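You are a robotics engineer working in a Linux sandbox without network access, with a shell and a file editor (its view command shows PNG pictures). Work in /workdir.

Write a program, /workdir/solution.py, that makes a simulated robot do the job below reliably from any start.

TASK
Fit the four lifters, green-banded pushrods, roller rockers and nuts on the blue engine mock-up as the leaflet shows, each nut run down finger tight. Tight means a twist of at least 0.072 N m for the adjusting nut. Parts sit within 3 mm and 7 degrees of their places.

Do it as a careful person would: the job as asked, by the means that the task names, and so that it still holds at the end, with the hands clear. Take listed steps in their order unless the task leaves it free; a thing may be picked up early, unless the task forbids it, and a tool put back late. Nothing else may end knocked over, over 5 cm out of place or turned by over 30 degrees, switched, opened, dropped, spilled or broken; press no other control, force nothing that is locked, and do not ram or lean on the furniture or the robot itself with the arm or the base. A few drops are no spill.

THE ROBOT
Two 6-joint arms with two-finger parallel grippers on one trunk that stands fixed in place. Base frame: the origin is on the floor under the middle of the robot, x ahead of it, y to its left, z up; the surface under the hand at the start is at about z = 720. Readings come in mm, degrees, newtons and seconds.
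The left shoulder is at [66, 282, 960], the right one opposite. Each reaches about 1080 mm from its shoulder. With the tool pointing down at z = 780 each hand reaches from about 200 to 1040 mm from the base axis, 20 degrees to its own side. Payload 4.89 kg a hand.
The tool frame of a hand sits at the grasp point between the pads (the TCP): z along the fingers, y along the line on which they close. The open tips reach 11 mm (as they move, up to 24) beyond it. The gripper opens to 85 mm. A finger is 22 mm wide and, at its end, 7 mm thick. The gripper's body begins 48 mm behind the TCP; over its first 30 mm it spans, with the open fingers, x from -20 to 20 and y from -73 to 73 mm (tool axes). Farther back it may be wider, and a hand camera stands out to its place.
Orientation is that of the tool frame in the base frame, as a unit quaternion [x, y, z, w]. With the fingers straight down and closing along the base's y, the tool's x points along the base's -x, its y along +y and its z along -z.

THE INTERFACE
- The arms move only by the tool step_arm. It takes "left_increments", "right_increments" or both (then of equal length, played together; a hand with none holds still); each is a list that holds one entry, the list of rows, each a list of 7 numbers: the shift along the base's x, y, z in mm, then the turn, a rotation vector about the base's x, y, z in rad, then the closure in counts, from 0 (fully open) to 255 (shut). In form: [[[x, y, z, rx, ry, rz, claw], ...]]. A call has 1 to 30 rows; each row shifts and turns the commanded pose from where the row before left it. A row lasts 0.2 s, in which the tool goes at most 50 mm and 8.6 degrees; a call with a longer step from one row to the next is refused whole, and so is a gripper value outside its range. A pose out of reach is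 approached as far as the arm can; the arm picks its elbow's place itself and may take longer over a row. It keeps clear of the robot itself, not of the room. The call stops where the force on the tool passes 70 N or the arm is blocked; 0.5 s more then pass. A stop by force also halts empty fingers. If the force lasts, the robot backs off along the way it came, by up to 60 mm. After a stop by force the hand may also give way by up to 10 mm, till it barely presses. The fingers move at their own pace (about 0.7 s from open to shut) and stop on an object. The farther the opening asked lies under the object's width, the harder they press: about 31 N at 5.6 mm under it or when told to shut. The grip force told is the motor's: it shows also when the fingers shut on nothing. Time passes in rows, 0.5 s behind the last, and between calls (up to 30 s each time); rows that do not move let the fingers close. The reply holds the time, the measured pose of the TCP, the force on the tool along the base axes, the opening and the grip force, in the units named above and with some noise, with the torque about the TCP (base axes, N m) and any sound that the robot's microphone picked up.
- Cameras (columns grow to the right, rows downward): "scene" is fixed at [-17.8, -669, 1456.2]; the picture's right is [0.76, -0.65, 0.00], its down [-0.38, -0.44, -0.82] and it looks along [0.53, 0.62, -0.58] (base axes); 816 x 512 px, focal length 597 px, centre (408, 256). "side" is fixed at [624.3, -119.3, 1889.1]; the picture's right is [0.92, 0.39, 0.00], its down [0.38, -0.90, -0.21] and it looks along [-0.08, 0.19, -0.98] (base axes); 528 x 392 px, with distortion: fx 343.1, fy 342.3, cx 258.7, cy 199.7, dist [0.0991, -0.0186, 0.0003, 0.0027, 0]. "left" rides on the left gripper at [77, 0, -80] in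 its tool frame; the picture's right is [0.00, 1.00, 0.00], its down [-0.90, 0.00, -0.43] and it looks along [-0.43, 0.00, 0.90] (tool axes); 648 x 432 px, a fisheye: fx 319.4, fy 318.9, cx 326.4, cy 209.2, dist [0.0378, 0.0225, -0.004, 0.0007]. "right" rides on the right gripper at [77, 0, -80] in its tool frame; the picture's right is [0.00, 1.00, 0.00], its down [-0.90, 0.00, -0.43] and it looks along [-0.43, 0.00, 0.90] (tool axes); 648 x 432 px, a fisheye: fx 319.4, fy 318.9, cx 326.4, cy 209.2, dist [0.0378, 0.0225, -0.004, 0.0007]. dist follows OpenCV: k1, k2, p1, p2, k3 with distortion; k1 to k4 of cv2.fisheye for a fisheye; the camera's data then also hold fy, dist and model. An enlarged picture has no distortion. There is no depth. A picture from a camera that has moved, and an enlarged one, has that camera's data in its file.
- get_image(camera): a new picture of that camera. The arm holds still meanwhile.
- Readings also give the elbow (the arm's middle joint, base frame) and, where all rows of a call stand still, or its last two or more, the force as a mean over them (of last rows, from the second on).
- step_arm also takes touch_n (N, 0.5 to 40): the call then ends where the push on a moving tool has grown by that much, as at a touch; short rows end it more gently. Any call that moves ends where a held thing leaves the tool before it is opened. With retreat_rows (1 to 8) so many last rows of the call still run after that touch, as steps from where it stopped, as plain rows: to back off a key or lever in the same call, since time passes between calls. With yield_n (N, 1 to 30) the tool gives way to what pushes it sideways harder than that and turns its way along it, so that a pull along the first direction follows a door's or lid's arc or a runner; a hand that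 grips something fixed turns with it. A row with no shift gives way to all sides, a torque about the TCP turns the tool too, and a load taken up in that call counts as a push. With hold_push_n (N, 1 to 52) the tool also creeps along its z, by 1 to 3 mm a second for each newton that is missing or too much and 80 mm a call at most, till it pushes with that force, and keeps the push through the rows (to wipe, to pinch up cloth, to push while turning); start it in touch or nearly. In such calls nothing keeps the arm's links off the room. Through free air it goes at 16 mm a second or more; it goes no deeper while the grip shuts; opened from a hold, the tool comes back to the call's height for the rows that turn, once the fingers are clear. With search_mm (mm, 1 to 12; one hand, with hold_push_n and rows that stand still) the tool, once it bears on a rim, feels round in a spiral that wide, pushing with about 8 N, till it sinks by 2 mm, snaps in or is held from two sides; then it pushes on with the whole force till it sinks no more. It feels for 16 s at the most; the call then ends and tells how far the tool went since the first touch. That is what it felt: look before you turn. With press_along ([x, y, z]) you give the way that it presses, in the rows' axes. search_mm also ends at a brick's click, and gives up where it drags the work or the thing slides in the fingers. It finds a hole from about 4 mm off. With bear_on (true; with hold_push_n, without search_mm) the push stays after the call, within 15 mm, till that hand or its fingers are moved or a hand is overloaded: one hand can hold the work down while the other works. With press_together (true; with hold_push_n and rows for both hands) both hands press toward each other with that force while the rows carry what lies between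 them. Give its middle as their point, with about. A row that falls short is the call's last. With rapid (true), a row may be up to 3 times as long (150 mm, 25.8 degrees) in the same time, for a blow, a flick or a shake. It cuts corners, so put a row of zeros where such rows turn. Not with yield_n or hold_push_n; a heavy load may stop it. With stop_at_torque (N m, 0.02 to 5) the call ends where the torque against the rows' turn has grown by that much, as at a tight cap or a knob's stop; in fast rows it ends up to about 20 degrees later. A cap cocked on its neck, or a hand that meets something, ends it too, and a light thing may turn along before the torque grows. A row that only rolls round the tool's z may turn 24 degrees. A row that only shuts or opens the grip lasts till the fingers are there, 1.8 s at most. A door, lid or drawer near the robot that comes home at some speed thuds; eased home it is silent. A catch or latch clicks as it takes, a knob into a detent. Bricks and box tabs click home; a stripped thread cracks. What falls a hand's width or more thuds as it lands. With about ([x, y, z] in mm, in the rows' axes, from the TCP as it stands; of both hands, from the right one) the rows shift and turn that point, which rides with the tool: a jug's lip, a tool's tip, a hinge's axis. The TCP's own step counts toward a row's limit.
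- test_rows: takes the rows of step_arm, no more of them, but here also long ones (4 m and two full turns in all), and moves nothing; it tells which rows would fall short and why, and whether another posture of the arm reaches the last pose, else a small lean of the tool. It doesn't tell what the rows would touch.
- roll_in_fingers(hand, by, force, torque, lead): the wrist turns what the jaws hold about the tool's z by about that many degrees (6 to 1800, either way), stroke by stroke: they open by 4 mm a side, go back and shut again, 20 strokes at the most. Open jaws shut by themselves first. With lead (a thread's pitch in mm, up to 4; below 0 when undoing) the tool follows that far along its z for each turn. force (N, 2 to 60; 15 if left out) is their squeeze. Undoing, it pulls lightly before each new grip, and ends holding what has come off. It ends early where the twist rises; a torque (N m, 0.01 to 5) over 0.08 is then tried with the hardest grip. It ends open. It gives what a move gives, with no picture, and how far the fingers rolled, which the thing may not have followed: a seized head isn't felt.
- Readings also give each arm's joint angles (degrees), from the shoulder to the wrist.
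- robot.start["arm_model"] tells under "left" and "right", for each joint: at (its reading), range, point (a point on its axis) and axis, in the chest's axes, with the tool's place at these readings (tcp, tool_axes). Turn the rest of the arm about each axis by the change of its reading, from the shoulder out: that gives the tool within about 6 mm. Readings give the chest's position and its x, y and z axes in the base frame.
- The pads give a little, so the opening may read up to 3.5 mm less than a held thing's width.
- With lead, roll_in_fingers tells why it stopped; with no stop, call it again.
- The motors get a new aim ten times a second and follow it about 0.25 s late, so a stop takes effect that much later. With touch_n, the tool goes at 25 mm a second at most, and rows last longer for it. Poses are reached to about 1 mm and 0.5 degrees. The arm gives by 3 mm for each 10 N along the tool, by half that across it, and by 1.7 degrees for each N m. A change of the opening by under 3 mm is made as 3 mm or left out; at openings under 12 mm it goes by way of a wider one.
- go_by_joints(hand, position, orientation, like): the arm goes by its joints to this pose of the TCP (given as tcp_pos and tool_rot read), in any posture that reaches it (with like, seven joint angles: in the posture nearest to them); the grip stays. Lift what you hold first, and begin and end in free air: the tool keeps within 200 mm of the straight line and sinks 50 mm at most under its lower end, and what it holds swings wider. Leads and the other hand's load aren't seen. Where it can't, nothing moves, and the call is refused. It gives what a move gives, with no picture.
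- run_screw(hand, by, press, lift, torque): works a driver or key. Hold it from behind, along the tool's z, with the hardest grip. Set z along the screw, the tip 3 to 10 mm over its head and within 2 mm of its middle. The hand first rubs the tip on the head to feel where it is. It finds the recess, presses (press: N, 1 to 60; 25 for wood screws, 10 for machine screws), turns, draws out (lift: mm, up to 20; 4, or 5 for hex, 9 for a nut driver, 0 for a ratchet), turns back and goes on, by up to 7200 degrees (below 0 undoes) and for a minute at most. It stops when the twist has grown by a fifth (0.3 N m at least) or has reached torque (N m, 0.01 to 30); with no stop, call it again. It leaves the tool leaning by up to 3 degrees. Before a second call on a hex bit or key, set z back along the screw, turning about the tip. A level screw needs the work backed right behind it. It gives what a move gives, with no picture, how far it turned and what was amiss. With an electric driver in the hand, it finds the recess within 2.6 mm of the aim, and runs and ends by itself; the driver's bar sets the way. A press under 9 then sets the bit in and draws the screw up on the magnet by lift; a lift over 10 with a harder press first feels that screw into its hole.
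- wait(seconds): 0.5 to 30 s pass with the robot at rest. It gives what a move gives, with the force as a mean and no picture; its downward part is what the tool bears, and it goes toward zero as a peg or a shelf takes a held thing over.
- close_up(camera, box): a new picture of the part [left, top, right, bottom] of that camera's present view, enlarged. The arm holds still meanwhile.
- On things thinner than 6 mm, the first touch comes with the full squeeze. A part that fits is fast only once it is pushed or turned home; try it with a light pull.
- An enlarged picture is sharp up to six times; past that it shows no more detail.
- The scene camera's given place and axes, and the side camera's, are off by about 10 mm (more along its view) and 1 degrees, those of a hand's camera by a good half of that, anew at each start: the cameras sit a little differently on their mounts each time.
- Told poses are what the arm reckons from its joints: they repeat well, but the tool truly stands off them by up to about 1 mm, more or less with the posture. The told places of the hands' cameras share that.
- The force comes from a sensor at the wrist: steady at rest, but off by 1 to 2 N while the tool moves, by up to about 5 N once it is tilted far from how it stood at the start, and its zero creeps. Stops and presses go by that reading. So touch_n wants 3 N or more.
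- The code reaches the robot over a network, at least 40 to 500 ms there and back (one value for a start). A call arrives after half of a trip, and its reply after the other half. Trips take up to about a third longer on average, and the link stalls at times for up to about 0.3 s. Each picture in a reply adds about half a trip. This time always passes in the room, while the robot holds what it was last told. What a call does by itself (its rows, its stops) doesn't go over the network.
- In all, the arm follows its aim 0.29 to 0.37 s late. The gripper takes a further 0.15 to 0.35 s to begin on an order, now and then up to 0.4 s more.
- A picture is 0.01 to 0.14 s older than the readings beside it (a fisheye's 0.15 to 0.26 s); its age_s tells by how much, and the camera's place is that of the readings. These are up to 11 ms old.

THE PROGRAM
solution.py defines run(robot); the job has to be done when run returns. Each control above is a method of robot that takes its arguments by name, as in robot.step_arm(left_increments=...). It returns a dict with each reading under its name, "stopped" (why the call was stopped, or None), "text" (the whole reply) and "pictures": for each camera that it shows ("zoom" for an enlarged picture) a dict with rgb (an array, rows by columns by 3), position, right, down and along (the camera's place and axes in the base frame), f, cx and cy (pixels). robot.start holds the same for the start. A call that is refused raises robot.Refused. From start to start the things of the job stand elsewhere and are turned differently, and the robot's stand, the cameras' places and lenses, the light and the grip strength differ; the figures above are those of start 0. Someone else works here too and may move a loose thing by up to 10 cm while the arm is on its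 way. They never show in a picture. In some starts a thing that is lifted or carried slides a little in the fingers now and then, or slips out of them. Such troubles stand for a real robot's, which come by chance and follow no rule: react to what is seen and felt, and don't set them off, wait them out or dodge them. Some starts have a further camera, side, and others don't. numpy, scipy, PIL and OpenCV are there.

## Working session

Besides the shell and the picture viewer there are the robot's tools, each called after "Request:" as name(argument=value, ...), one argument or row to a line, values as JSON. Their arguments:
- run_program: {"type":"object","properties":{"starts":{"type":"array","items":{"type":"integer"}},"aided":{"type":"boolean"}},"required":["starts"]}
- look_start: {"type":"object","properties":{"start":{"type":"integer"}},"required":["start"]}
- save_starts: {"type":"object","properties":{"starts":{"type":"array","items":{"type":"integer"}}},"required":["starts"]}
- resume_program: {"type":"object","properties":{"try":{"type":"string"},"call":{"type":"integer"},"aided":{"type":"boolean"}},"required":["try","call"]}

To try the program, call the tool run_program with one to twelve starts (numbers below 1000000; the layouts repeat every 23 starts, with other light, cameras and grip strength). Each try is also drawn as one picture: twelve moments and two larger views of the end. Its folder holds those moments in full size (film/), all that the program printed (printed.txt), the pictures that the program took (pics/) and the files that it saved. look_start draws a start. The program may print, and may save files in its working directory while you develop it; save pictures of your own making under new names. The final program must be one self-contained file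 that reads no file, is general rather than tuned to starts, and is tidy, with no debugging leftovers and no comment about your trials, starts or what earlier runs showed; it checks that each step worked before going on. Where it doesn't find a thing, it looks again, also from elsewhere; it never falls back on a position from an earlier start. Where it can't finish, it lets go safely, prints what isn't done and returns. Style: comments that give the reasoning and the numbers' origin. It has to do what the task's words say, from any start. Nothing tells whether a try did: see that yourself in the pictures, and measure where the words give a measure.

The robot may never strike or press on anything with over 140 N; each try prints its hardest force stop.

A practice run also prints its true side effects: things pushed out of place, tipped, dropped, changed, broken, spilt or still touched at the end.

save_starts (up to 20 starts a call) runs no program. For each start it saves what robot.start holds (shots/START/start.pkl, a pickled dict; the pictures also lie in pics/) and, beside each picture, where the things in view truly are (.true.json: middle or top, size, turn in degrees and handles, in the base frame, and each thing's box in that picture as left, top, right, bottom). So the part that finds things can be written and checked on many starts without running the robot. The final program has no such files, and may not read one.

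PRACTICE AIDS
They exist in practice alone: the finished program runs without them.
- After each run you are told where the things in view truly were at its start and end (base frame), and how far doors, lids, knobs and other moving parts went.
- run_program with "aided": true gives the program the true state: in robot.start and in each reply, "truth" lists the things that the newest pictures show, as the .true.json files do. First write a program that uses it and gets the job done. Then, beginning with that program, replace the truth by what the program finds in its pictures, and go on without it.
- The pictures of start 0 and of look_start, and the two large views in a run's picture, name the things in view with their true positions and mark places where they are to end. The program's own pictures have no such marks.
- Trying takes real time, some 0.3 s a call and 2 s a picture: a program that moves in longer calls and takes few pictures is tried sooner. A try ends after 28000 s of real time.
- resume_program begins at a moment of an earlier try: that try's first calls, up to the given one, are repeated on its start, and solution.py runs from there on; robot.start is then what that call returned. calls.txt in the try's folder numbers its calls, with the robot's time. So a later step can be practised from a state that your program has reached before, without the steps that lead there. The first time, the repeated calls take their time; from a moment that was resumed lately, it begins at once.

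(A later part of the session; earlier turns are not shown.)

```bash
cd /workdir && wc -l src/*.py dev/*.py && cat src/a_geometry.py src/b_view.py src/c_body.py src/d_scene.py
```

```text
   173 src/a_geometry.py
    57 src/b_view.py
    82 src/c_body.py
    38 src/d_scene.py
   253 src/e_arm.py
   236 src/h_edges.py
    78 src/i_engine.py
   240 src/j_things.py
   133 src/k_scene.py
   147 src/l_plan.py
   346 src/m_job.py
    34 dev/ba0.py
    25 dev/ba1.py
    11 dev/cam0.py
    33 dev/cam1.py
    75 dev/dv.py
    17 dev/e1.py
    35 dev/e2.py
    38 dev/e3.py
    37 dev/e4.py
    28 dev/e5.py
    42 dev/e6.py
    26 dev/e7.py
    94 dev/e8.py
    15 dev/e9.py
    24 dev/fake.py
    14 dev/mont.py
    63 dev/xlib.py
  2394 total
"""Assemble the valve train of the blue engine mock-up.

The leaflet's order is kept: four lifters into the bores (cup up), four green-banded pushrods
into the lifters and guide forks, four rockers onto the studs (roller on the valve), and four
nuts (hex up), run down finger tight.

The hand cameras are calibrated on the bench and locate the engine. Each part is found in a
survey, measured from close by, and gripped in a way that a clearance model allows both where it
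lies and where it goes. A part without such a grip is first set down better. Every step is
checked by feel or in a picture, and is done again where it failed.

Units are mm, degrees and newtons. A pose is a 4 x 4 matrix; sizes come from measuring the
things in calibrated pictures unless a comment says otherwise.
"""
import functools
import itertools
from collections import namedtuple

import cv2
import numpy as np
from scipy import ndimage
from scipy.optimize import least_squares
from scipy.spatial.transform import Rotation

X, Y, Z = np.eye(3)
BENCH_Z = 720.0


class Trouble(Exception):
    """A step did not go as planned; the caller decides how to go on."""


# ---------------------------------------------------------------------------------- geometry

def norm(v):
    return np.sqrt(np.einsum("...i,...i", v, v))


def unit(v):
    v = np.asarray(v, float)
    return v / np.maximum(norm(v), 1e-12)[..., None]


def pose(position=(0, 0, 0), axes=np.eye(3)):
    result = np.eye(4)
    result[:3, :3], result[:3, 3] = axes, position
    return result


def shift(x=0.0, y=0.0, z=0.0):
    return pose((x, y, z))


def spin(rotation_vector):
    return cv2.Rodrigues(np.asarray(rotation_vector, float))[0]


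def turn(axis, degrees):
    return pose(axes=spin(np.radians(degrees) * axis))


def inverse(frame):
    return pose(-frame[:3, 3] @ frame[:3, :3], frame[:3, :3].T)


def carry(frame, points):
    """Points given in a frame, expressed in the frame's parent."""
    return np.asarray(points, float) @ frame[:3, :3].T + frame[:3, 3]


def angle(a, b):
    return np.degrees(np.arccos(np.clip(unit(a) @ unit(b), -1, 1)))


def turned(a, b):
    """The angle between the orientations of two poses."""
    return np.degrees(np.arccos(np.clip((np.sum(a[:3, :3] * b[:3, :3]) - 1) / 2, -1, 1)))


def swing(a, b):
    """The rotation vector that turns one pose's axes into another's."""
    return Rotation.from_matrix(b[:3, :3] @ a[:3, :3].T).as_rotvec()


def heading(frame):
    return np.degrees(np.arctan2(frame[1, 0], frame[0, 0]))


def aimed(position, z_axis, x_hint):
    """A pose with the given z axis, and its x axis as near to the hint as that allows."""
    z = unit(z_axis)
    y = unit(np.cross(z, x_hint))
    return pose(position, np.column_stack([np.cross(y, z), y, z]))


def ring(radius, z=0.0, count=24):
    a = np.arange(count) * 2 * np.pi / count
    return np.column_stack([radius * np.cos(a), radius * np.sin(a), np.full(count, float(z))])


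def lattice(*axes):
    return np.stack(np.meshgrid(*axes, indexing="ij"), -1).reshape(-1, len(axes)).astype(float)


class Solid:
    """A box, or a cylinder along its z axis, that blocks the way and the view."""

    def __init__(self, frame, half, is_round=False):
        self.frame, self.half, self.is_round = frame, np.asarray(half, float), is_round

    def moved(self, frame):
        return Solid(frame @ self.frame, self.half, self.is_round)

    def grown(self, by):
        return Solid(self.frame, np.maximum(self.half + by, 0.1), self.is_round)

    def local(self, points):
        return (points - self.frame[:3, 3]) @ self.frame[:3, :3]

    def surface(self, spacing):
        """Points all over the surface, about that far apart."""
        steps = [np.linspace(-1, 1, int(np.ceil(2 * half / spacing)) + 1) for half in self.half]
        points = lattice(*steps)
        points = points[np.abs(points).max(1) == 1]
        if self.is_round:
            points[:, :2] = unit(points[:, :2]) * np.abs(points[:, :2]).max(1, keepdims=True)
        return carry(self.frame, points * self.half)

    def hides(self, eye, points):
        """Whether the lines of sight from the eye to the points cross the solid."""
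        start, half = self.local(eye), self.half
        step = self.local(points) - start + 1e-9
        a, b = (-half - start) / step, (half - start) / step
        enter, leave = np.minimum(a, b).max(-1), np.maximum(a, b).min(-1)
        if self.is_round:
            square = np.sum(step[:, :2] ** 2, -1)
            middle = -(step[:, :2] @ start[:2]) / square
            reach = middle ** 2 - (start[:2] @ start[:2] - half[0] ** 2) / square
            reach = np.sign(reach) * np.sqrt(np.abs(reach))
            enter, leave = np.maximum(enter, middle - reach), np.minimum(leave, middle + reach)
        return (enter < leave) & (enter < 1) & (leave > 0)

    def corners(self):
        x, y, z = self.half
        if self.is_round:
            return carry(self.frame, np.vstack([ring(x, -z, 16), ring(x, z, 16)]))
        return carry(self.frame, lattice([-x, x], [-y, y], [-z, z]))


def box(xs, ys, zs):
    spans = np.array([xs, ys, zs], float)
    return Solid(pose(spans.mean(1)), np.ptp(spans, axis=1) / 2)


def post(x, y, radius, zs):
    return Solid(shift(x, y, np.mean(zs)), (radius, radius, np.ptp(zs) / 2), True)


def placed(frame, solids):
    return [solid.moved(frame) for solid in solids]


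def hidden(eye, points, solids):
    """Which points the solids hide from an eye. Solids well beside the bundle of sights are skipped."""
    result = np.zeros(len(points), bool)
    if len(points) and len(solids):
        middle = points.mean(0)
        way, spread = middle - eye, norm(points - middle).max()
        places = np.array([solid.frame[:3, 3] for solid in solids]) - eye
        beside = norm(places - np.outer(np.clip(places @ way / (way @ way), 0, 1), way))
        for i in np.flatnonzero(beside < spread + norm([solid.half for solid in solids])):
            result |= solids[i].hides(eye, points)
    return result


# ---------------------------------------------------------------------------------- pictures

class View:
    """A picture with its camera. `mount` corrects the told camera pose, in the camera's axes."""

    def __init__(self, picture, mount=np.eye(4)):
        self.rgb = np.ascontiguousarray(picture["rgb"])
        u, _, vt = np.linalg.svd(np.column_stack([picture[k] for k in ("right", "down", "along")]))
        self.told = pose(picture["position"], u @ vt)
        self.frame = self.told @ mount
        self.focal = np.array([picture["f"], picture.get("fy", picture["f"])], float)
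        # The told centre counts from the first pixel's edge, arrays count from its middle.
        self.centre = np.array([picture["cx"], picture["cy"]], float) - 0.5
        self.model, self.dist = picture.get("model"), picture.get("dist")
        self.size = np.array(self.rgb.shape[1::-1])
        self.fingers = []  # solids of the hand that took the picture
        self.cache = {}

    @property
    def eye(self):
        return self.frame[:3, 3]

    def project(self, points):
        q = (points - self.eye) @ self.frame[:3, :3]
        xy = q[..., :2] / np.maximum(q[..., 2:], 1.0)
        if self.model:
            r, k = norm(xy)[..., None] + 1e-9, self.dist
            if self.model == "fisheye":
                t = np.arctan(r)
                xy = xy * t * np.polyval([k[3], k[2], k[1], k[0], 1], t * t) / r
            else:
                xy = xy * np.polyval([k[4], k[1], k[0], 1], np.minimum(r * r, 1.5))
        return xy * self.focal + self.centre

    def sights(self, pixels):
        """Lines of sight of an enlarged (undistorted) picture, in the camera's axes."""
        xy = (np.asarray(pixels, float) - self.centre) / self.focal
        return unit(np.concatenate([xy, np.ones_like(xy[..., :1])], -1))

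    def within(self, pixels):
        return np.all((pixels >= 2) & (pixels <= self.size - 3), -1)

    def shows(self, points, screens):
        """The indices of the points that are in the picture and not hidden."""
        seen = np.flatnonzero(self.within(self.project(points)))
        return seen[~hidden(self.eye, points[seen], [*screens, *self.fingers])]

    def colours(self, points):
        u, v = np.rint(self.project(points)).astype(int).T
        return np.float32(cv2.blur(self.rgb, (3, 3))[v, u])


def summit(before, at, after):
    """Where the parabola through three evenly spaced values peaks, counted from the middle one."""
    return np.clip((after - before) / np.maximum(2 * (2 * at - before - after), 1e-9), -1, 1)


# ------------------------------------------------------------------------- the robot's own shape

# The left arm as robot.start["arm_model"] gives it; the right arm is its mirror image.
ARM_BASE = np.array([60.0, 420.0, 960.0])
UPPER_ARM, FOREARM, WRIST_OFFSET, WRIST_LINK, HAND_LENGTH = 425.0, 392.0, 134.0, 100.0, 242.0
# The joints' ranges less a reserve. The elbow keeps off the stretched posture and off 158
# degrees, where the links meet; the fifth joint keeps off the wrist's singular postures.
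JOINT_LOW = np.array([-160, -88, 14, -55, 22, -170])
JOINT_HIGH = np.array([160, 105, 154, 262, 158, 170])
DOWN = pose(axes=np.diag([-1.0, 1.0, -1.0]))
HAND_CAMERA = aimed((77, 0, -80), (-0.43, 0, 0.903), Y)
TRUNK = [box((-100, 205), (-560, 560), (0, 800))]


def mirrored(side, frame):
    flip = np.diag([1, 1 if side == "left" else -1, 1, 1])
    return flip @ frame @ flip


def posture(side, tool, reserve=0.0):
    """The six joint angles for a tool pose, with the elbow up; None where it is out of reach."""
    tool = mirrored(side, tool)
    wrist = tool[:3, 3] - HAND_LENGTH * tool[:3, 2] - ARM_BASE
    radius = np.hypot(wrist[0], wrist[1])
    if radius < WRIST_OFFSET + 25:
        return None
    slew = np.arctan2(wrist[1], wrist[0]) + np.arcsin(WRIST_OFFSET / radius)
    axes = spin(-slew * Z) @ tool[:3, :3] @ DOWN[:3, :3]
    pitch, roll = np.arctan2(axes[0, 2], axes[2, 2]), np.arctan2(axes[1, 0], axes[1, 1])
    out = np.sqrt(radius ** 2 - WRIST_OFFSET ** 2) - WRIST_LINK * np.cos(pitch)
    up = wrist[2] + WRIST_LINK * np.sin(pitch)
    bend = (out ** 2 + up ** 2 - UPPER_ARM ** 2 - FOREARM ** 2) / (2 * UPPER_ARM * FOREARM)
    elbow = np.arccos(np.clip(bend, -1, 1))
    shoulder = np.arctan2(out, up) - np.arctan2(FOREARM * np.sin(elbow), UPPER_ARM + FOREARM * bend)
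    angles = np.degrees([-slew, shoulder, elbow, shoulder + elbow - pitch,
                         np.arccos(np.clip(axes[1, 2], -1, 1)), roll])
    return angles if np.all((angles > JOINT_LOW + reserve) & (angles < JOINT_HIGH - reserve)) else None


def link_frames(side, angles):
    """The frames of the shoulder, the elbow, the first two wrist joints and the tool."""
    shoulder = pose(ARM_BASE) @ turn(Z, -angles[0]) @ turn(Y, angles[1])
    elbow = shoulder @ shift(z=UPPER_ARM) @ turn(Y, angles[2])
    first = elbow @ shift(z=FOREARM) @ turn(Y, -angles[3])
    second = first @ shift(WRIST_LINK, -WRIST_OFFSET) @ turn(X, angles[4] - 90)
    tool = second @ turn(Z, angles[5]) @ DOWN @ shift(z=HAND_LENGTH)
    return [mirrored(side, frame) for frame in (shoulder, elbow, first, second, tool)]


def links(side, angles):
    """The arm as capsules: (one end, other end, radius)."""
    shoulder, elbow, first, second, _ = link_frames(side, angles)
    inward = -1 if side == "left" else 1
    spans = [(shoulder, (0, 138, 0), (0, 138, UPPER_ARM), 62),
             (elbow, (0, 138, 0), (0, 0, 0), 62),
             (elbow, (0, 7, 0), (0, 7, FOREARM), 48),
             (first, (0, -10, 0), (0, WRIST_OFFSET, 0), 45),
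             (first, (-15, WRIST_OFFSET, 0), (WRIST_LINK, WRIST_OFFSET, 0), 45),
             (second, (0, 0, 20), (0, 0, -70), 43)]
    return [(*carry(frame, np.array([a, b]) * (1, inward, 1)), radius)
            for frame, a, b, radius in spans]


def fingertip(gap):
    """How far the tips reach beyond the TCP: the fingers swing on links 57 mm long."""
    return np.sqrt(57.15 ** 2 - (gap / 2 - 5.2) ** 2) - 32.5


def hand_solids(gap):
    """The gripper at an opening, in the tool frame: first the fingers' four solids."""
    tip, pad = fingertip(gap), gap / 2
    paired = [(11, (pad, pad + 7), (tip - 38, tip)),
              (8, (pad + 6, pad + 12.5), (tip - 40, tip - 7)),
              (14, (pad, pad + 24), (tip - 52, tip - 38)),
              (19, (0, 38 + 0.8 * pad), (tip - 68, tip - 50)),
              (19, (0, 62 + 0.27 * pad), (-100, tip - 66 + 0.4 * pad))]
    solids = [box((-half, half), np.multiply(ys, sign), zs)
              for half, ys, zs in paired for sign in (1, -1)]
    return solids + [post(0, 0, 39, (-200, -100)), box((-55, -30), (-20, 20), (-124, -84)),
                     box((30, 101), (-17, 17), (-128, -82))]


# ---------------------------------------------------------------------------------- the bench

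# The engine's frame lies on the bench under the middle of the row of studs; x runs from the
# lifter bores to the valves. Each station has a bore, a guide fork, a stud and a valve.
STATIONS = (76.0, 34.0, -34.0, -76.0)
BORE_X, BORE_TOP, VALVE_X, STUD_TOP = -53.0, 76.0, 31.0, 276.0
BLUE_BLOCK = [box((-80, -20), (-120, 120), (8, 66)), box((-23, 112), (-120, 120), (8, 150))]
HEAD = box((-22, 100), (-122, 122), (150, 224))
BASE_PLATE = box((-93, 122.5), (-145, 145), (0, 8))
CAMSHAFT = Solid(shift(BORE_X, 0, 31) @ turn(X, 90), (15, 15, 133), True)
ENGINE = [BASE_PLATE, HEAD, CAMSHAFT, *BLUE_BLOCK, box((88, 100), (-122, 122), (224, 229))]
ENGINE += [box((-22, 100), (y - 6, y + 6), (224, 229)) for y in (-116, 116)]
ENGINE += [post(x, y, 7.5, (8, 14)) for x in (-82, 112) for y in (-134, 134)]
ENGINE += [box((-38, 10), (y - 33, y + 33), (222, 226)) for y in (-55, 55)]
ENGINE += [solid for y in STATIONS for solid in (post(BORE_X, y, 19, (60, BORE_TOP)),
                                                 post(0, y, 9, (225, 236)),
                                                 post(0, y, 5.3, (236, STUD_TOP)),
                                                 post(VALVE_X, y, 15, (215, 261)),
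                                                 post(VALVE_X, y, 4, (261, 266)))]
BENCH = box((-172, 530), (-1500, 1500), (-60, 0))


def leaflet(x, ys, z, length):
    """A leaflet that leans back by 27 degrees, with the stand behind it."""
    return box((0, 120), ys, (0, length)).moved(shift(x, 0, z) @ turn(Y, 27))


# What is fixed to the bench like the engine: the wall, the shelf with its sides, three leaflets,
# the oil pump on the right and the ignition tester with its leads on the left.
FIXTURES = [box((500, 900), (-1500, 1500), (0, 1500)),
            box((236, 500), (-234, 234), (167, 189)), leaflet(252, (-205, 205), 187, 305),
            box((247, 500), (-224, -203), (0, 170)), box((247, 500), (203, 224), (0, 170)),
            leaflet(238, (-950, -428), 0, 370), leaflet(245, (505, 1500), 0, 370),
            box((-20, 150), (-950, -595), (0, 130)), box((-172, 250), (-1500, -595), (0, 60)),
            box((0, 140), (448, 700), (0, 80)), box((-150, 0), (425, 700), (0, 25)),
            box((-140, 200), (650, 1500), (0, 250))]
```

```bash
cd /workdir && cat src/e_arm.py
```

```text
# ------------------------------------------------------------------------------------- moving

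class Room:
    """The solids to keep clear of, stacked so that many distances are had at once."""

    def __init__(self, solids):
        frames = np.array([solid.frame for solid in solids])
        self.origins, self.axes = frames[:, None, :3, 3], frames[:, :3, :3]
        self.half = np.array([solid.half for solid in solids])[:, None]
        self.is_round = np.array([solid.is_round for solid in solids])

    def distances(self, points, which=slice(None)):
        """Signed distances: a row for each solid, a column for each point."""
        q, is_round = np.abs((points - self.origins[which]) @ self.axes[which]), self.is_round[which]
        q[is_round, :, 0], q[is_round, :, 1] = np.hypot(q[is_round, :, 0], q[is_round, :, 1]), 0
        x, y, z = np.moveaxis(q - self.half[which], -1, 0)
        outside = np.sqrt(np.maximum(x, 0) ** 2 + np.maximum(y, 0) ** 2 + np.maximum(z, 0) ** 2)
        return outside + np.minimum(np.maximum(np.maximum(x, y), z), 0)

    def clearance(self, cloud, frame=np.eye(4), enough=70.0):
        """The least distance of a cloud from the solids; clusters far from them are skipped."""
        rough = self.distances(carry(frame, cloud.middles))
        near = rough - cloud.reaches < min(enough, rough.min())
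        if not near.any():
            return enough
        chosen = near.any(0)[cloud.cluster]
        fine = self.distances(carry(frame, cloud.points[chosen]), near.any(1))
        return min(enough, (fine - cloud.radii[chosen]).min())


class Cloud:
    """A moving body as clusters of balls, given as pairs (middle points, radius)."""

    def __init__(self, clusters):
        self.points = np.vstack([points for points, _ in clusters])
        self.cluster = np.repeat(np.arange(len(clusters)), [len(points) for points, _ in clusters])
        self.radii = np.array([radius for _, radius in clusters], float)[self.cluster]
        self.middles = np.array([points.mean(0) for points, _ in clusters])
        self.reaches = np.array([norm(points - points.mean(0)).max() + radius
                                 for points, radius in clusters])


@functools.lru_cache(64)
def hand_cloud(gap, load):
    """The hand with what it holds. Behind the fingers the model is coarse and gets 3 mm more."""
    solids = hand_solids(gap)
    return Cloud([(solid.surface(6), 0) for solid in [*solids[:4], *load]]
                 + [(solid.surface(12), 3) for solid in solids[4:]])


def capsules(spans):
    return [Solid(aimed((a + b) / 2, b - a, (0.3, 0.5, 0.7)), (r, r, norm(b - a) / 2 + r), True)
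            for a, b, r in spans]


def arm_solids(side, angles):
    """An arm as the other one must keep clear of it."""
    hand = post(0, 0, 115, (-200, 40)).moved(link_frames(side, angles)[-1])
    return [hand, *capsules([(a, b, r + 15) for a, b, r in links(side, angles)])]


def between(a, b, share):
    """The pose at a share of the straight way from a to b."""
    return pose(a[:3, 3] + share * (b - a)[:3, 3], spin(share * swing(a, b)) @ a[:3, :3])


class Planner:
    """Finds free ways for one arm, with one opening and load, through one room."""

    MARGIN = 10.0  # kept on the way, as the arm lags behind its aim and rounds corners
    LEVERS = np.array([11, 11, 8, 5, 4, 2])  # about how many mm a degree of each joint moves
    random = np.random.default_rng(0)

    def __init__(self, side, room, gap, load=()):
        self.side, self.room, self.hand = side, room, hand_cloud(gap, tuple(load))

    def tool(self, angles):
        return link_frames(self.side, angles)[-1]

    def clearance(self, tool, enough=70.0):
        angles = posture(self.side, tool)
        if angles is None:
            return -np.inf
        least = self.room.clearance(self.hand, tool, enough)
        if least < -5:
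            return least
        spans = links(self.side, angles)
        arm = Cloud([(np.linspace(a, b, int(norm(b - a) / 30) + 2), r + 8) for a, b, r in spans[1:]])
        return min(least, self.room.clearance(arm, enough=enough),
                   Room(capsules(spans[:3])).clearance(self.hand, tool, enough + 15) - 15)

    def is_free(self, a, b, ends):
        """Whether the way between two postures keeps the margin, which shrinks near the ends."""
        count = int(norm((b - a) * self.LEVERS) / 10) + 2
        for angles in self.random.permutation(np.linspace(a, b, count + 1)[1:]):
            needed = min(self.MARGIN, *(had - 0.7 + 0.04 * norm((angles - end) * self.LEVERS)
                                        for end, had in ends))
            if self.clearance(self.tool(angles), self.MARGIN) < needed:
                return False
        return True

    def route(self, start, goal, tries=500):
        """Postures that lead from one tool pose to another, or None.

        A tree of free moves grows from either end, mostly upward, until the two can be joined.
        """
        roots = [posture(self.side, tool) for tool in (start, goal)]
        if any(root is None for root in roots):
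            return None
        ends = [(root, self.clearance(tool)) for root, tool in zip(roots, (start, goal))]
        if self.is_free(*roots, ends):
            return roots
        trees = [[[root]] for root in roots]
        for attempt in range(tries):
            mine, other = trees[attempt % 2], trees[1 - attempt % 2]
            branch = mine[-1 if attempt < 10 else self.random.integers(len(mine))]
            tool = self.tool(branch[-1])
            if attempt < 10:
                tool = shift(z=70) @ tool
            else:
                size = self.random.choice([0.15, 0.4, 1.0])
                way = self.random.normal(0, 40, 3) + self.random.random(2) @ [90 * Z, -90 * tool[:3, 2]]
                twist = self.random.normal(0, 0.25, 3) + self.random.normal(0, 0.6) * tool[:3, 2]
                tool = pose(tool[:3, 3] + size * way, spin(size * twist) @ tool[:3, :3])
            angles = posture(self.side, tool)
            if angles is None or not self.is_free(branch[-1], angles, ends):
                continue
            mine.append(branch + [angles])
            highest = max(other, key=lambda way: self.tool(way[-1])[2, 3])
            nearest = min(other, key=lambda way: norm((way[-1] - angles) * self.LEVERS))
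            for rest in [nearest] + [highest] * (highest is not nearest):
                if self.is_free(angles, rest[-1], ends):
                    way = mine[-1] + rest[::-1]
                    return self.shortened(way[::-1] if attempt % 2 else way, ends)
        return None

    def shortened(self, way, ends):
        result, i = [way[0]], 0
        while i < len(way) - 1:
            i = next(j for j in range(len(way) - 1, i, -1)
                     if j == i + 1 or self.is_free(way[i], way[j], ends))
            result.append(way[i])
        return result

    def paced(self, way):
        """A tool pose for each row along the way: the less room there is, the shorter the row."""
        poses = [self.tool(way[0])]
        for a, b in zip(way, way[1:]):
            share = 0.0
            while share < 1:
                stride = np.clip(5 + 0.55 * self.clearance(poses[-1]), 6, 42)
                ahead = self.tool(a + (share + 0.001) * (b - a))
                moved, swung = norm((ahead - poses[-1])[:3, 3]), turned(ahead, poses[-1])
                rows = max((moved + 1.5 * swung) / stride, swung / 7.8, 1e-6)
                share = min(1.0, share + 0.001 / rows)
                poses.append(self.tool(a + share * (b - a)))
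        return poses[1:]


class Arm:
    """One arm with its gripper and camera."""

    def __init__(self, robot, side):
        self.robot, self.side, self.reply = robot, side, robot.start
        self.mount = np.eye(4)  # how the camera truly sits, against where it is told to be
        self.engine = None  # the engine's frame as this arm reckons it
        self.aim = self.tool  # the commanded pose, from which rows count
        self.closure = 0
        self.rest = mirrored(side, shift(300, 600, 1230) @ DOWN)  # high up, outside its own shoulder

    def reading(self, name):
        return self.reply[f"{self.side}_{name}"]

    @property
    def tool(self):
        return pose(self.reading("tcp_pos"), Rotation.from_quat(self.reading("tool_rot")).as_matrix())

    @property
    def gap(self):
        return self.reading("finger_gap")

    @property
    def angles(self):
        return np.delete(self.reading("joint angles"), 2)  # the third of the seven never turns

    def follow(self, poses, **options):
        """Plays a row for each pose. Gives why the robot stopped early, or None."""
        for first in range(0, len(poses), 30):
            batch = poses[first:first + 30]
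            rows = [[*(b - a)[:3, 3].tolist(), *swing(a, b).tolist(), self.closure]
                    for a, b in zip([self.aim, *batch], batch)]
            self.reply = self.robot.step_arm(**{f"{self.side}_increments": [rows]}, **options)
            self.aim, stopped = batch[-1], self.reply["stopped"]
            if any("out of reach" in key for key in self.reply):
                stopped = "out of reach"
            if stopped or "hold_push_n" in options:
                self.aim = self.tool
                return stopped
        return None

    def travel(self, poses):
        stopped = self.follow(poses + poses[-1:] * 2)  # two still rows let the arm come to rest
        if stopped:
            raise Trouble(f"the {self.side} arm stopped on its way: {stopped}")

    def line(self, goal, stride):
        count = int((norm((goal - self.aim)[:3, 3]) + 1.5 * turned(goal, self.aim)) / stride) + 1
        return [between(self.aim, goal, (k + 1) / count) for k in range(count)]

    def slide(self, goal):
        self.travel(self.line(goal, 7))

    def feel(self, goal):
        """Goes straight toward a pose till something is touched; 4 N is just over the noise."""
        return self.follow(self.line(goal, 3), touch_n=4)

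    def trim(self, goal):
        """Goes to a pose more exactly than the 1 mm to which the arm does by itself."""
        self.slide(goal)
        for _ in range(5):
            miss = (goal - self.tool)[:3, 3]
            if norm(miss) < 0.4:
                break
            self.travel([shift(*0.7 * miss) @ self.aim])

    def search_down(self, width):
        """Lets the robot feel round in a spiral till the held part sinks."""
        self.follow([self.aim] * 5, hold_push_n=8, search_mm=width, press_along=[0, 0, -1])

    def set_gap(self, gap):
        closure = int(np.clip(round(3 * (85 - gap)), 0, 255))
        if closure != self.closure or abs(gap - self.gap) > 3:
            self.closure = closure
            self.follow([self.aim])

    def roll(self, **options):
        self.reply = self.robot.roll_in_fingers(hand=self.side, **options)
        self.aim, self.closure = self.tool, round(3 * (85 - self.gap))
        return self.reply["stopped"]

    def picture(self, point, width):
        """An enlarged picture that shows so many mm around a point."""
        camera = self.robot.start["pictures"][self.side]
        q = carry(inverse(self.tool @ HAND_CAMERA @ self.mount), point)
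        middle = (camera["cx"], camera["cy"]) + camera["f"] * unit(q[:2]) * np.radians(angle(q, Z))
        half = np.clip(camera["f"] * np.arctan(width / 2 / norm(q)), 50, 200)
        middle = np.clip(middle, half, np.array(camera["rgb"].shape[1::-1]) - half)
        corners = [int(value) for value in (*(middle - half), *(middle + half))]
        view = View(self.robot.close_up(camera=self.side, box=corners)["pictures"]["zoom"], self.mount)
        view.fingers = placed(self.tool, hand_solids(self.gap)[:8])
        return view
```

```bash
cd /workdir && cat src/h_edges.py src/i_engine.py
```

```text
# ------------------------------------------------------------------- matching shapes to pictures

def shades(rgb):
    """Brightness and warmth as logarithms, so that edges in the shade count like lit ones."""
    r, g, b = np.moveaxis(np.log(rgb + np.float32(12)), -1, 0)
    return np.dstack([(r + g + b) / 3, 0.7 * (r - b)])


def golden(rgb):
    """From 0 to 1. Gold has next to no blue in it, while wood has over half as much as green."""
    r, g, b = np.moveaxis(rgb, -1, 0)
    return np.clip((0.52 - (b + 2) / (g + 1)) / 0.3, 0, 1) * (r > 0.8 * g)


def green(rgb):
    r, g, b = np.moveaxis(rgb, -1, 0)
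    return (g > 1.1 * r + 3) & (g > 1.2 * b + 3)


def red(rgb):
    r, g, b = np.moveaxis(rgb, -1, 0)
    return (r > 2.2 * g + 5) & (r > 2.2 * b + 5)


def gilding(rgb):
    """How golden each pixel is, and how much it glares: gold turns white where it mirrors a lamp."""
    rgb = cv2.GaussianBlur(np.float32(rgb), (0, 0), 1)
    return np.dstack([golden(rgb), np.clip((rgb[..., 1] - 170) / 120, 0, 1)])


def tint(colour, views, points, screens):
    """For each point, the share of the pictures showing it in which it has that colour."""
    total, looks = np.zeros(len(points)), np.full(len(points), 0.3)
    for view in views:
        seen = view.shows(points, screens)
        total[seen] += colour(view.colours(points[seen]))
        looks[seen] += 1
    return total / looks


class Edges:
    """A picture's edges, indexed so that the nearest one of a given direction is had at once."""

    DIRECTIONS = 12

    def __init__(self, channels):
        smooth = np.atleast_3d(cv2.GaussianBlur(channels, (0, 0), 1.3))
        slopes = np.stack(np.gradient(smooth, axis=(1, 0)), -1)
        slope = np.take_along_axis(slopes, norm(slopes).argmax(2)[..., None, None], 2)[:, :, 0]
        strength = norm(slope)
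        grain = max(np.median(strength), 0.03 * strength.max())
        dx, dy = np.int16(np.moveaxis(slope, -1, 0) * 100 / grain).copy()
        v, u = np.nonzero(cv2.Canny(dx, dy, 160, 320, L2gradient=True))
        pixels, across = np.column_stack([u, v]), unit(slope[v, u])
        profile = [ndimage.map_coordinates(strength, (pixels + k * across).T[::-1], order=1)
                   for k in (-1, 0, 1)]
        self.points = np.vstack([pixels + summit(*profile)[:, None] * across, (1e4, 1e4)])
        self.nearest = np.zeros((self.DIRECTIONS, *strength[::2, ::2].shape), np.int32)
        for nearest, direction in zip(self.nearest, ring(1, 0, 2 * self.DIRECTIONS)):
            chosen = np.flatnonzero(np.abs(across @ direction[:2]) > np.cos(np.radians(17)))
            owner = np.full(nearest.shape, -1)
            owner[v[chosen] // 2, u[chosen] // 2] = chosen
            _, labels = cv2.distanceTransformWithLabels(np.uint8(owner < 0), cv2.DIST_L2, 3,
                                                        labelType=cv2.DIST_LABEL_PIXEL)
            nearest[:] = np.append(-1, owner[owner >= 0])[labels]


def edge_misses(view, channels, points, tangents):
    """How far the nearest like-directed edge lies from each point: in all, and straight across."""
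    if channels not in view.cache:
        view.cache[channels] = Edges(channels(view.rgb))
    edges, pixels = view.cache[channels], view.project(points)
    along = unit(view.project(points + tangents) - pixels)
    direction = np.rint(np.arctan2(along[..., 0], -along[..., 1]) * edges.DIRECTIONS / np.pi)
    u, v = np.moveaxis(np.clip(pixels + 0.5, 0, view.size - 1).astype(int) // 2, -1, 0)
    miss = edges.points[edges.nearest[direction.astype(int) % edges.DIRECTIONS, v, u]] - pixels
    across = miss[..., 0] * along[..., 1] - miss[..., 1] * along[..., 0]
    beside = np.maximum(np.abs(np.sum(miss * along, -1)) - 2, 0)  # the index is 2 pixels coarse
    size = (points - view.eye) @ view.frame[:3, 2] / view.focal[0]
    return np.hypot(across, beside) * size, across * size, view.within(pixels)


def creases(points, tangents, face, other=None, radius=0.0):
    """Edge samples. One shows where either of its faces does; a radius makes it a round flank."""
    columns = np.broadcast_arrays(points, unit(tangents), face, face if other is None else other)
    return np.column_stack([*columns, np.full(len(points), radius)])


def straight(corners, spacing, face=Z):
    """Edge samples along a chain of corners."""
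    corners, result = np.asarray(corners, float), []
    for a, b in zip(corners, corners[1:]):
        count = max(1, round(norm(b - a) / spacing))
        result.append(creases(a + np.outer((np.arange(count) + 0.5) / count, b - a), b - a, face))
    return np.vstack(result)


def rim(radius, z, count, face=Z, outer=False, at=(0, 0)):
    """A circle round an upright axis. An outer one also shows with the flank that it borders."""
    out = ring(1, 0, count)
    return creases(radius * out + (*at, z), np.cross(Z, out), face, out if outer else None)


def flanks(radius, zs, count, at=(0, 0)):
    """The two outlines of an upright cylinder."""
    points = np.linspace((*at, zs[0]), (*at, zs[1]), 2 * count + 1)[1::2]
    return np.vstack([creases(points, way, X, -X, radius) for way in (Z, -Z)])


def dome(radius, z):
    """The outline of a ball at the end of a rod."""
    tangents = ring(1, 0, 12)
    return creases(np.tile(z * Z, (12, 1)), tangents, np.cross(tangents, z * Z), radius=radius)


def rectangle(xs, ys, z, spacing):
    return straight([(xs[i], ys[j], z) for i, j in ((0, 0), (1, 0), (1, 1), (0, 1), (0, 0))], spacing)


def prism(profile):
    """A body whose profile runs anticlockwise in the x-z plane; y gives its half width there."""
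    profile, edges = np.array(profile, float), []
    ahead = np.roll(profile, -1, 0)
    faces = unit(np.cross(Y, ahead - profile))
    for a, b, face, before in zip(profile, ahead, faces, np.roll(faces, 1, 0)):
        for side in (1, -1):
            line = straight(np.array([a, b]) * (1, side, 1), 5)
            edges.append(creases(line[:, :3], line[:, 3:6], face, side * Y))
        if (b - a) @ before < 0:
            edges.append(creases(a * [(1, 0.6, 1), (1, -0.6, 1)], Y, face, before))
    return np.vstack(edges)


def hexagon(across_flats, zs):
    corners = ring(across_flats / np.sqrt(3), 0, 6)
    flats = (corners + np.roll(corners, -1, 0)) / 2
    return np.vstack([creases(corners + z * Z, Z, flats, np.roll(flats, 1, 0))
                      for z in np.linspace(*zs, 5)[1:-1]]
                     + [creases(flats + z * Z, np.cross(Z, flats), flats, end) for z, end in zip(zs, (None, Z))])


class Shape:
    """The edges by which a thing is known. Gold things are matched by their outline alone."""

    def __init__(self, *edges, channels=shades):
        edges, self.channels = np.vstack(edges), channels
        self.points, self.tangents, self.face, self.other = np.split(edges[:, :12], 4, 1)
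        self.radii = edges[:, 12:]

    def compare(self, view, frames, screens):
        """For each frame and sample: its place, the way across, the misses, and if it shows."""
        axes, origins = frames[:, :3, :3], frames[:, None, :3, 3]
        sight = unit((view.eye - origins) @ axes - self.points)
        first, second = (np.sum(sight * face, -1) > 0 for face in (self.face, self.other))
        across = unit(np.cross(sight, self.tangents))
        offsets, across, tangents = (vectors @ axes.transpose(0, 2, 1) for vectors in
                                     (self.points + self.radii * across, across, self.tangents))
        distance, miss, shown = edge_misses(view, self.channels, origins + offsets, tangents)
        shown &= first ^ second if self.channels is gilding else first | second
        shown &= np.abs(np.sum(sight * self.tangents, -1)) < 0.97
        shown[shown] = ~hidden(view.eye, (origins + offsets)[shown], [*screens, *view.fingers])
        return offsets, across, distance, miss, shown

    def shares(self, views, frames, screens, tolerance):
        """For each frame, the share of the edges in view that the pictures bear out."""
        found, shown = 0.0, 0.0
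        for view in views:
            _, _, distance, _, visible = self.compare(view, frames, screens)
            found += np.sum(visible * np.exp(-(distance / tolerance) ** 2 / 2), 1)
            shown += np.sum(visible, 1)
        return found / np.maximum(shown, 0.3 * len(self.points))

    def score(self, views, frame, screens=(), tolerance=0.7):
        """How well a frame fits, from 0 (no better than frames beside it) to 1."""
        beside = [shift(*way) @ frame @ turn(frame[2, :3], 35 * (-1) ** k) for k, way in enumerate(ring(5, 0, 8))]
        share, *chance = self.shares(views, np.array([frame, *beside]), screens, tolerance)
        return (share - np.mean(chance)) / (1 - np.mean(chance))

    def fit(self, views, frames, screens=(), reach=4.0, free=(1, 1, 1, 1, 1, 1), axes=np.eye(3)):
        """Draws guessed frames onto the edges, dropping the worse; gives the best and its score.

        `free` tells whether a frame may shift along and turn about each of the axes.
        """
        frames = np.array(frames, float).reshape(-1, 4, 4)
        extent = norm(self.points - self.points.mean(0)).mean()
        both = np.kron(np.eye(2), axes)
        damping = both * (0.3 * np.repeat([1, extent ** 2], 3) / np.maximum(free, 1e-7)) @ both.T
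        for tolerance in np.geomspace(reach, 0.45, 14):
            system, pull, found, shown = damping, 0.0, 0.0, 0.0
            for view in views:
                offsets, across, distance, miss, visible = self.compare(view, frames, screens)
                weight = visible * np.exp(-(distance / tolerance) ** 2 / 2)
                lever = np.concatenate([across, np.cross(offsets, across)], -1)
                weighted = (lever * weight[..., None]).transpose(0, 2, 1)
                system, pull = system + weighted @ lever, pull + weighted @ miss[..., None]
                found, shown = found + weight.sum(1), shown + visible.sum(1)
            steps = np.linalg.solve(system, pull)[..., 0]
            frames[:, :3, 3] += steps[:, :3]
            frames[:, :3, :3] = Rotation.from_rotvec(steps[:, 3:]).as_matrix() @ frames[:, :3, :3]
            if tolerance < 0.6 * reach:
                order = np.argsort(-found / np.maximum(shown, 0.3 * len(self.points)))
                frames = frames[order[:max(4, int(0.65 * len(frames)))]]
        best = frames[self.shares(views, frames, screens, 0.7).argmax()]
        return best, self.score(views, best, screens)


def scan(views, frame, xs, ys, edges, yaws, screens, count):
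    """Lays a level figure at every place and turn within a range; gives the likeliest frames."""
    step, level = 2.0, ring(1, 0, 24)[:12]
    xs, ys = np.arange(*xs, step), np.arange(*ys, step)
    grid = carry(frame, lattice(xs, ys, edges[:1, 2]))
    support, looks = np.zeros((12, len(grid)), np.float32), np.full(len(grid), 0.3, np.float32)
    for view in views:
        seen = view.shows(grid, screens)
        distance, _, _ = edge_misses(view, shades, grid[None, seen], (level @ frame[:3, :3].T)[:, None])
        support[:, seen] += np.exp(-(distance / 1.2) ** 2 / 2)
        looks[seen] += 1
    support -= 0.7 * support.mean(0)  # clutter has edges of all directions, and proves little
    pad = int(norm(edges[:, :2]).max() / step) + 2
    support = np.pad((support / looks).reshape(12, len(xs), len(ys)), ((0, 0), (pad, pad), (pad, pad)))
    totals = np.zeros((len(yaws), len(xs), len(ys)), np.float32)
    # Summing the roots of its four sides favours a whole figure over one long straight edge.
    lengthwise = np.abs(edges[:, 3]) > np.abs(edges[:, 4])
    sides = 2 * lengthwise + (np.where(lengthwise, edges[:, 1], edges[:, 0]) > 0)
    for total, yaw in zip(totals, yaws):
        cells = np.rint(carry(turn(Z, yaw), edges[:, :3]) / step).astype(int) + pad
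        cells[:, 2] = np.abs(carry(turn(Z, yaw), edges[:, 3:6]) @ level.T).argmax(1)
        for side in (cells[sides == k] for k in range(4)):
            backing = sum(support[k, i:i + len(xs), j:j + len(ys)] for i, j, k in side)
            total += np.sqrt(np.maximum(backing, 0) / len(side))
    best = totals.max(0)
    peaks = np.argwhere((best == ndimage.maximum_filter(best, 7)) & (best > 0))
    peaks = sorted(map(tuple, peaks), key=lambda cell: -best[cell])[:count]
    return [frame @ shift(xs[i], ys[j]) @ turn(Z, yaws[totals[:, i, j].argmax()]) for i, j in peaks]


# ---------------------------------------------------------------------------- finding the engine

def on_bench(x, y, yaw):
    return shift(x, y, BENCH_Z) @ turn(Z, yaw)


def find_blue_engine(views):
    """The engine's frame to about 20 mm and 10 degrees: where its block covers the most blue."""
    maps = []
    for view in views:
        r, g, b = np.moveaxis(cv2.blur(view.rgb, (3, 3))[::3, ::3].astype(np.float32), -1, 0)
        # A miss counts little, as an arm may be in the way.
        maps.append(np.where((b > 1.6 * r + 5) & (b > 1.25 * g), 1, -0.4).astype(np.float32))
    corners = np.array([solid.corners() for solid in (*BLUE_BLOCK, HEAD)])

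    def blue_area(place):
        frame, total = on_bench(*place), 0.0
        for view, blue in zip(views, maps):
            painted = np.zeros(blue.shape, np.float32)
            outlines = np.clip(view.project(carry(frame, corners)) / 3, -999, 999)
            for outline, colour in zip(np.int32(16 * outlines), (1, 1, 0)):
                cv2.fillConvexPoly(painted, cv2.convexHull(outline), colour, shift=4)
            total += np.vdot(painted, blue) * (3 * norm(frame[:3, 3] - view.eye) / view.focal[0]) ** 2
        return total

    places = lattice(np.arange(300, 950, 40), np.arange(-700, 700, 40), np.arange(-80, 81, 40))
    best = sorted(places, key=blue_area)[-4:]
    for size in (16, 8, 4):
        best = [max(place + size * lattice(*[np.arange(-2, 3)] * 3), key=blue_area) for place in best]
    place = max(best, key=blue_area)
    return on_bench(*place), blue_area(place)


GUIDE_EDGES = np.vstack(
    [straight([(-34, y, 225), (10, y, 225)], 5) for y in (-88, -22, 22, 88)]
    + [straight([(-34, y + dy, 225), (-25, y + dy, 225)], 4) for y in STATIONS for dy in (-4.3, 4.3)]
    + [straight([(-24.4, y - half, 225), (-24.4, y + half, 225)], 3)
       for y, half in [(55, 9), (-55, 9), *zip(STATIONS, [4] * 4)]])
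ENGINE_SHAPE = Shape(
    GUIDE_EDGES, rectangle((-93, 122.5), (-145, 145), 8, 14),
    *[rim(7.7, 9, 12, at=(x, y)) for x in (-82, 112) for y in (-134, 134)],
    *[flanks(5.3, (240, 270), 4, (0, y)) for y in STATIONS],
    *[rim(radius, z, 12, at=(x, y)) for y in STATIONS for x, radius, z in
      ((VALVE_X, 4.1, 266.2), (VALVE_X, 14.5, 260.6), (0, 4, 275.8), (BORE_X, 11.5, 74.5))])
ENGINE_SCREENS = [solid.grown(-1) for solid in (HEAD, *BLUE_BLOCK)]
ENGINE_SCREENS += [post(VALVE_X, y, 13.5, (215, 256)) for y in STATIONS]


def engine_in(view, guess):
    """Where one picture shows the engine, with the camera's errors left in; or None."""
    frames = [frame for lift in range(-21, 22, 7) for frame in scan(
        [view], shift(z=lift) @ guess, (-90, 60), (-140, 140), GUIDE_EDGES, np.arange(-15, 16, 1.5), [], 2)]
    frame, _ = ENGINE_SHAPE.fit([view], frames)
    frame, score = ENGINE_SHAPE.fit([view], frame, placed(frame, ENGINE_SCREENS), reach=3)
    return frame if score > 0.45 else None  # false fits stay under 0.3


def calibrate(sightings):
    """The camera's true seat and the engine's frame that together explain all (view, frame) pairs."""
    marks = []
    for view, frame in sightings:
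        shown = ENGINE_SHAPE.compare(view, frame[None], placed(frame, ENGINE_SCREENS))[-1][0]
        marks.append((view, ENGINE_SHAPE.points[shown], view.project(carry(frame, ENGINE_SHAPE.points[shown]))))

    def unpack(x):
        return pose(x[:3], spin(np.radians(x[3:6]))), shift(z=x[6]) @ on_bench(*x[7:])

    def misses(x):
        mount, engine = unpack(x)
        seen = [view.project(carry(view.told @ inverse(view.told @ mount) @ engine, points)) - pixels
                for view, points, pixels in marks]
        # The usual errors of the seat and of the bench's height hold what the views leave open.
        return np.append(np.vstack(seen) / 12, x[:7] / (4, 4, 8, 0.5, 0.5, 0.5, 0.7))

    first = sightings[0][1]
    return unpack(least_squares(misses, [0] * 7 + [*first[:2, 3], heading(first)]).x)
```

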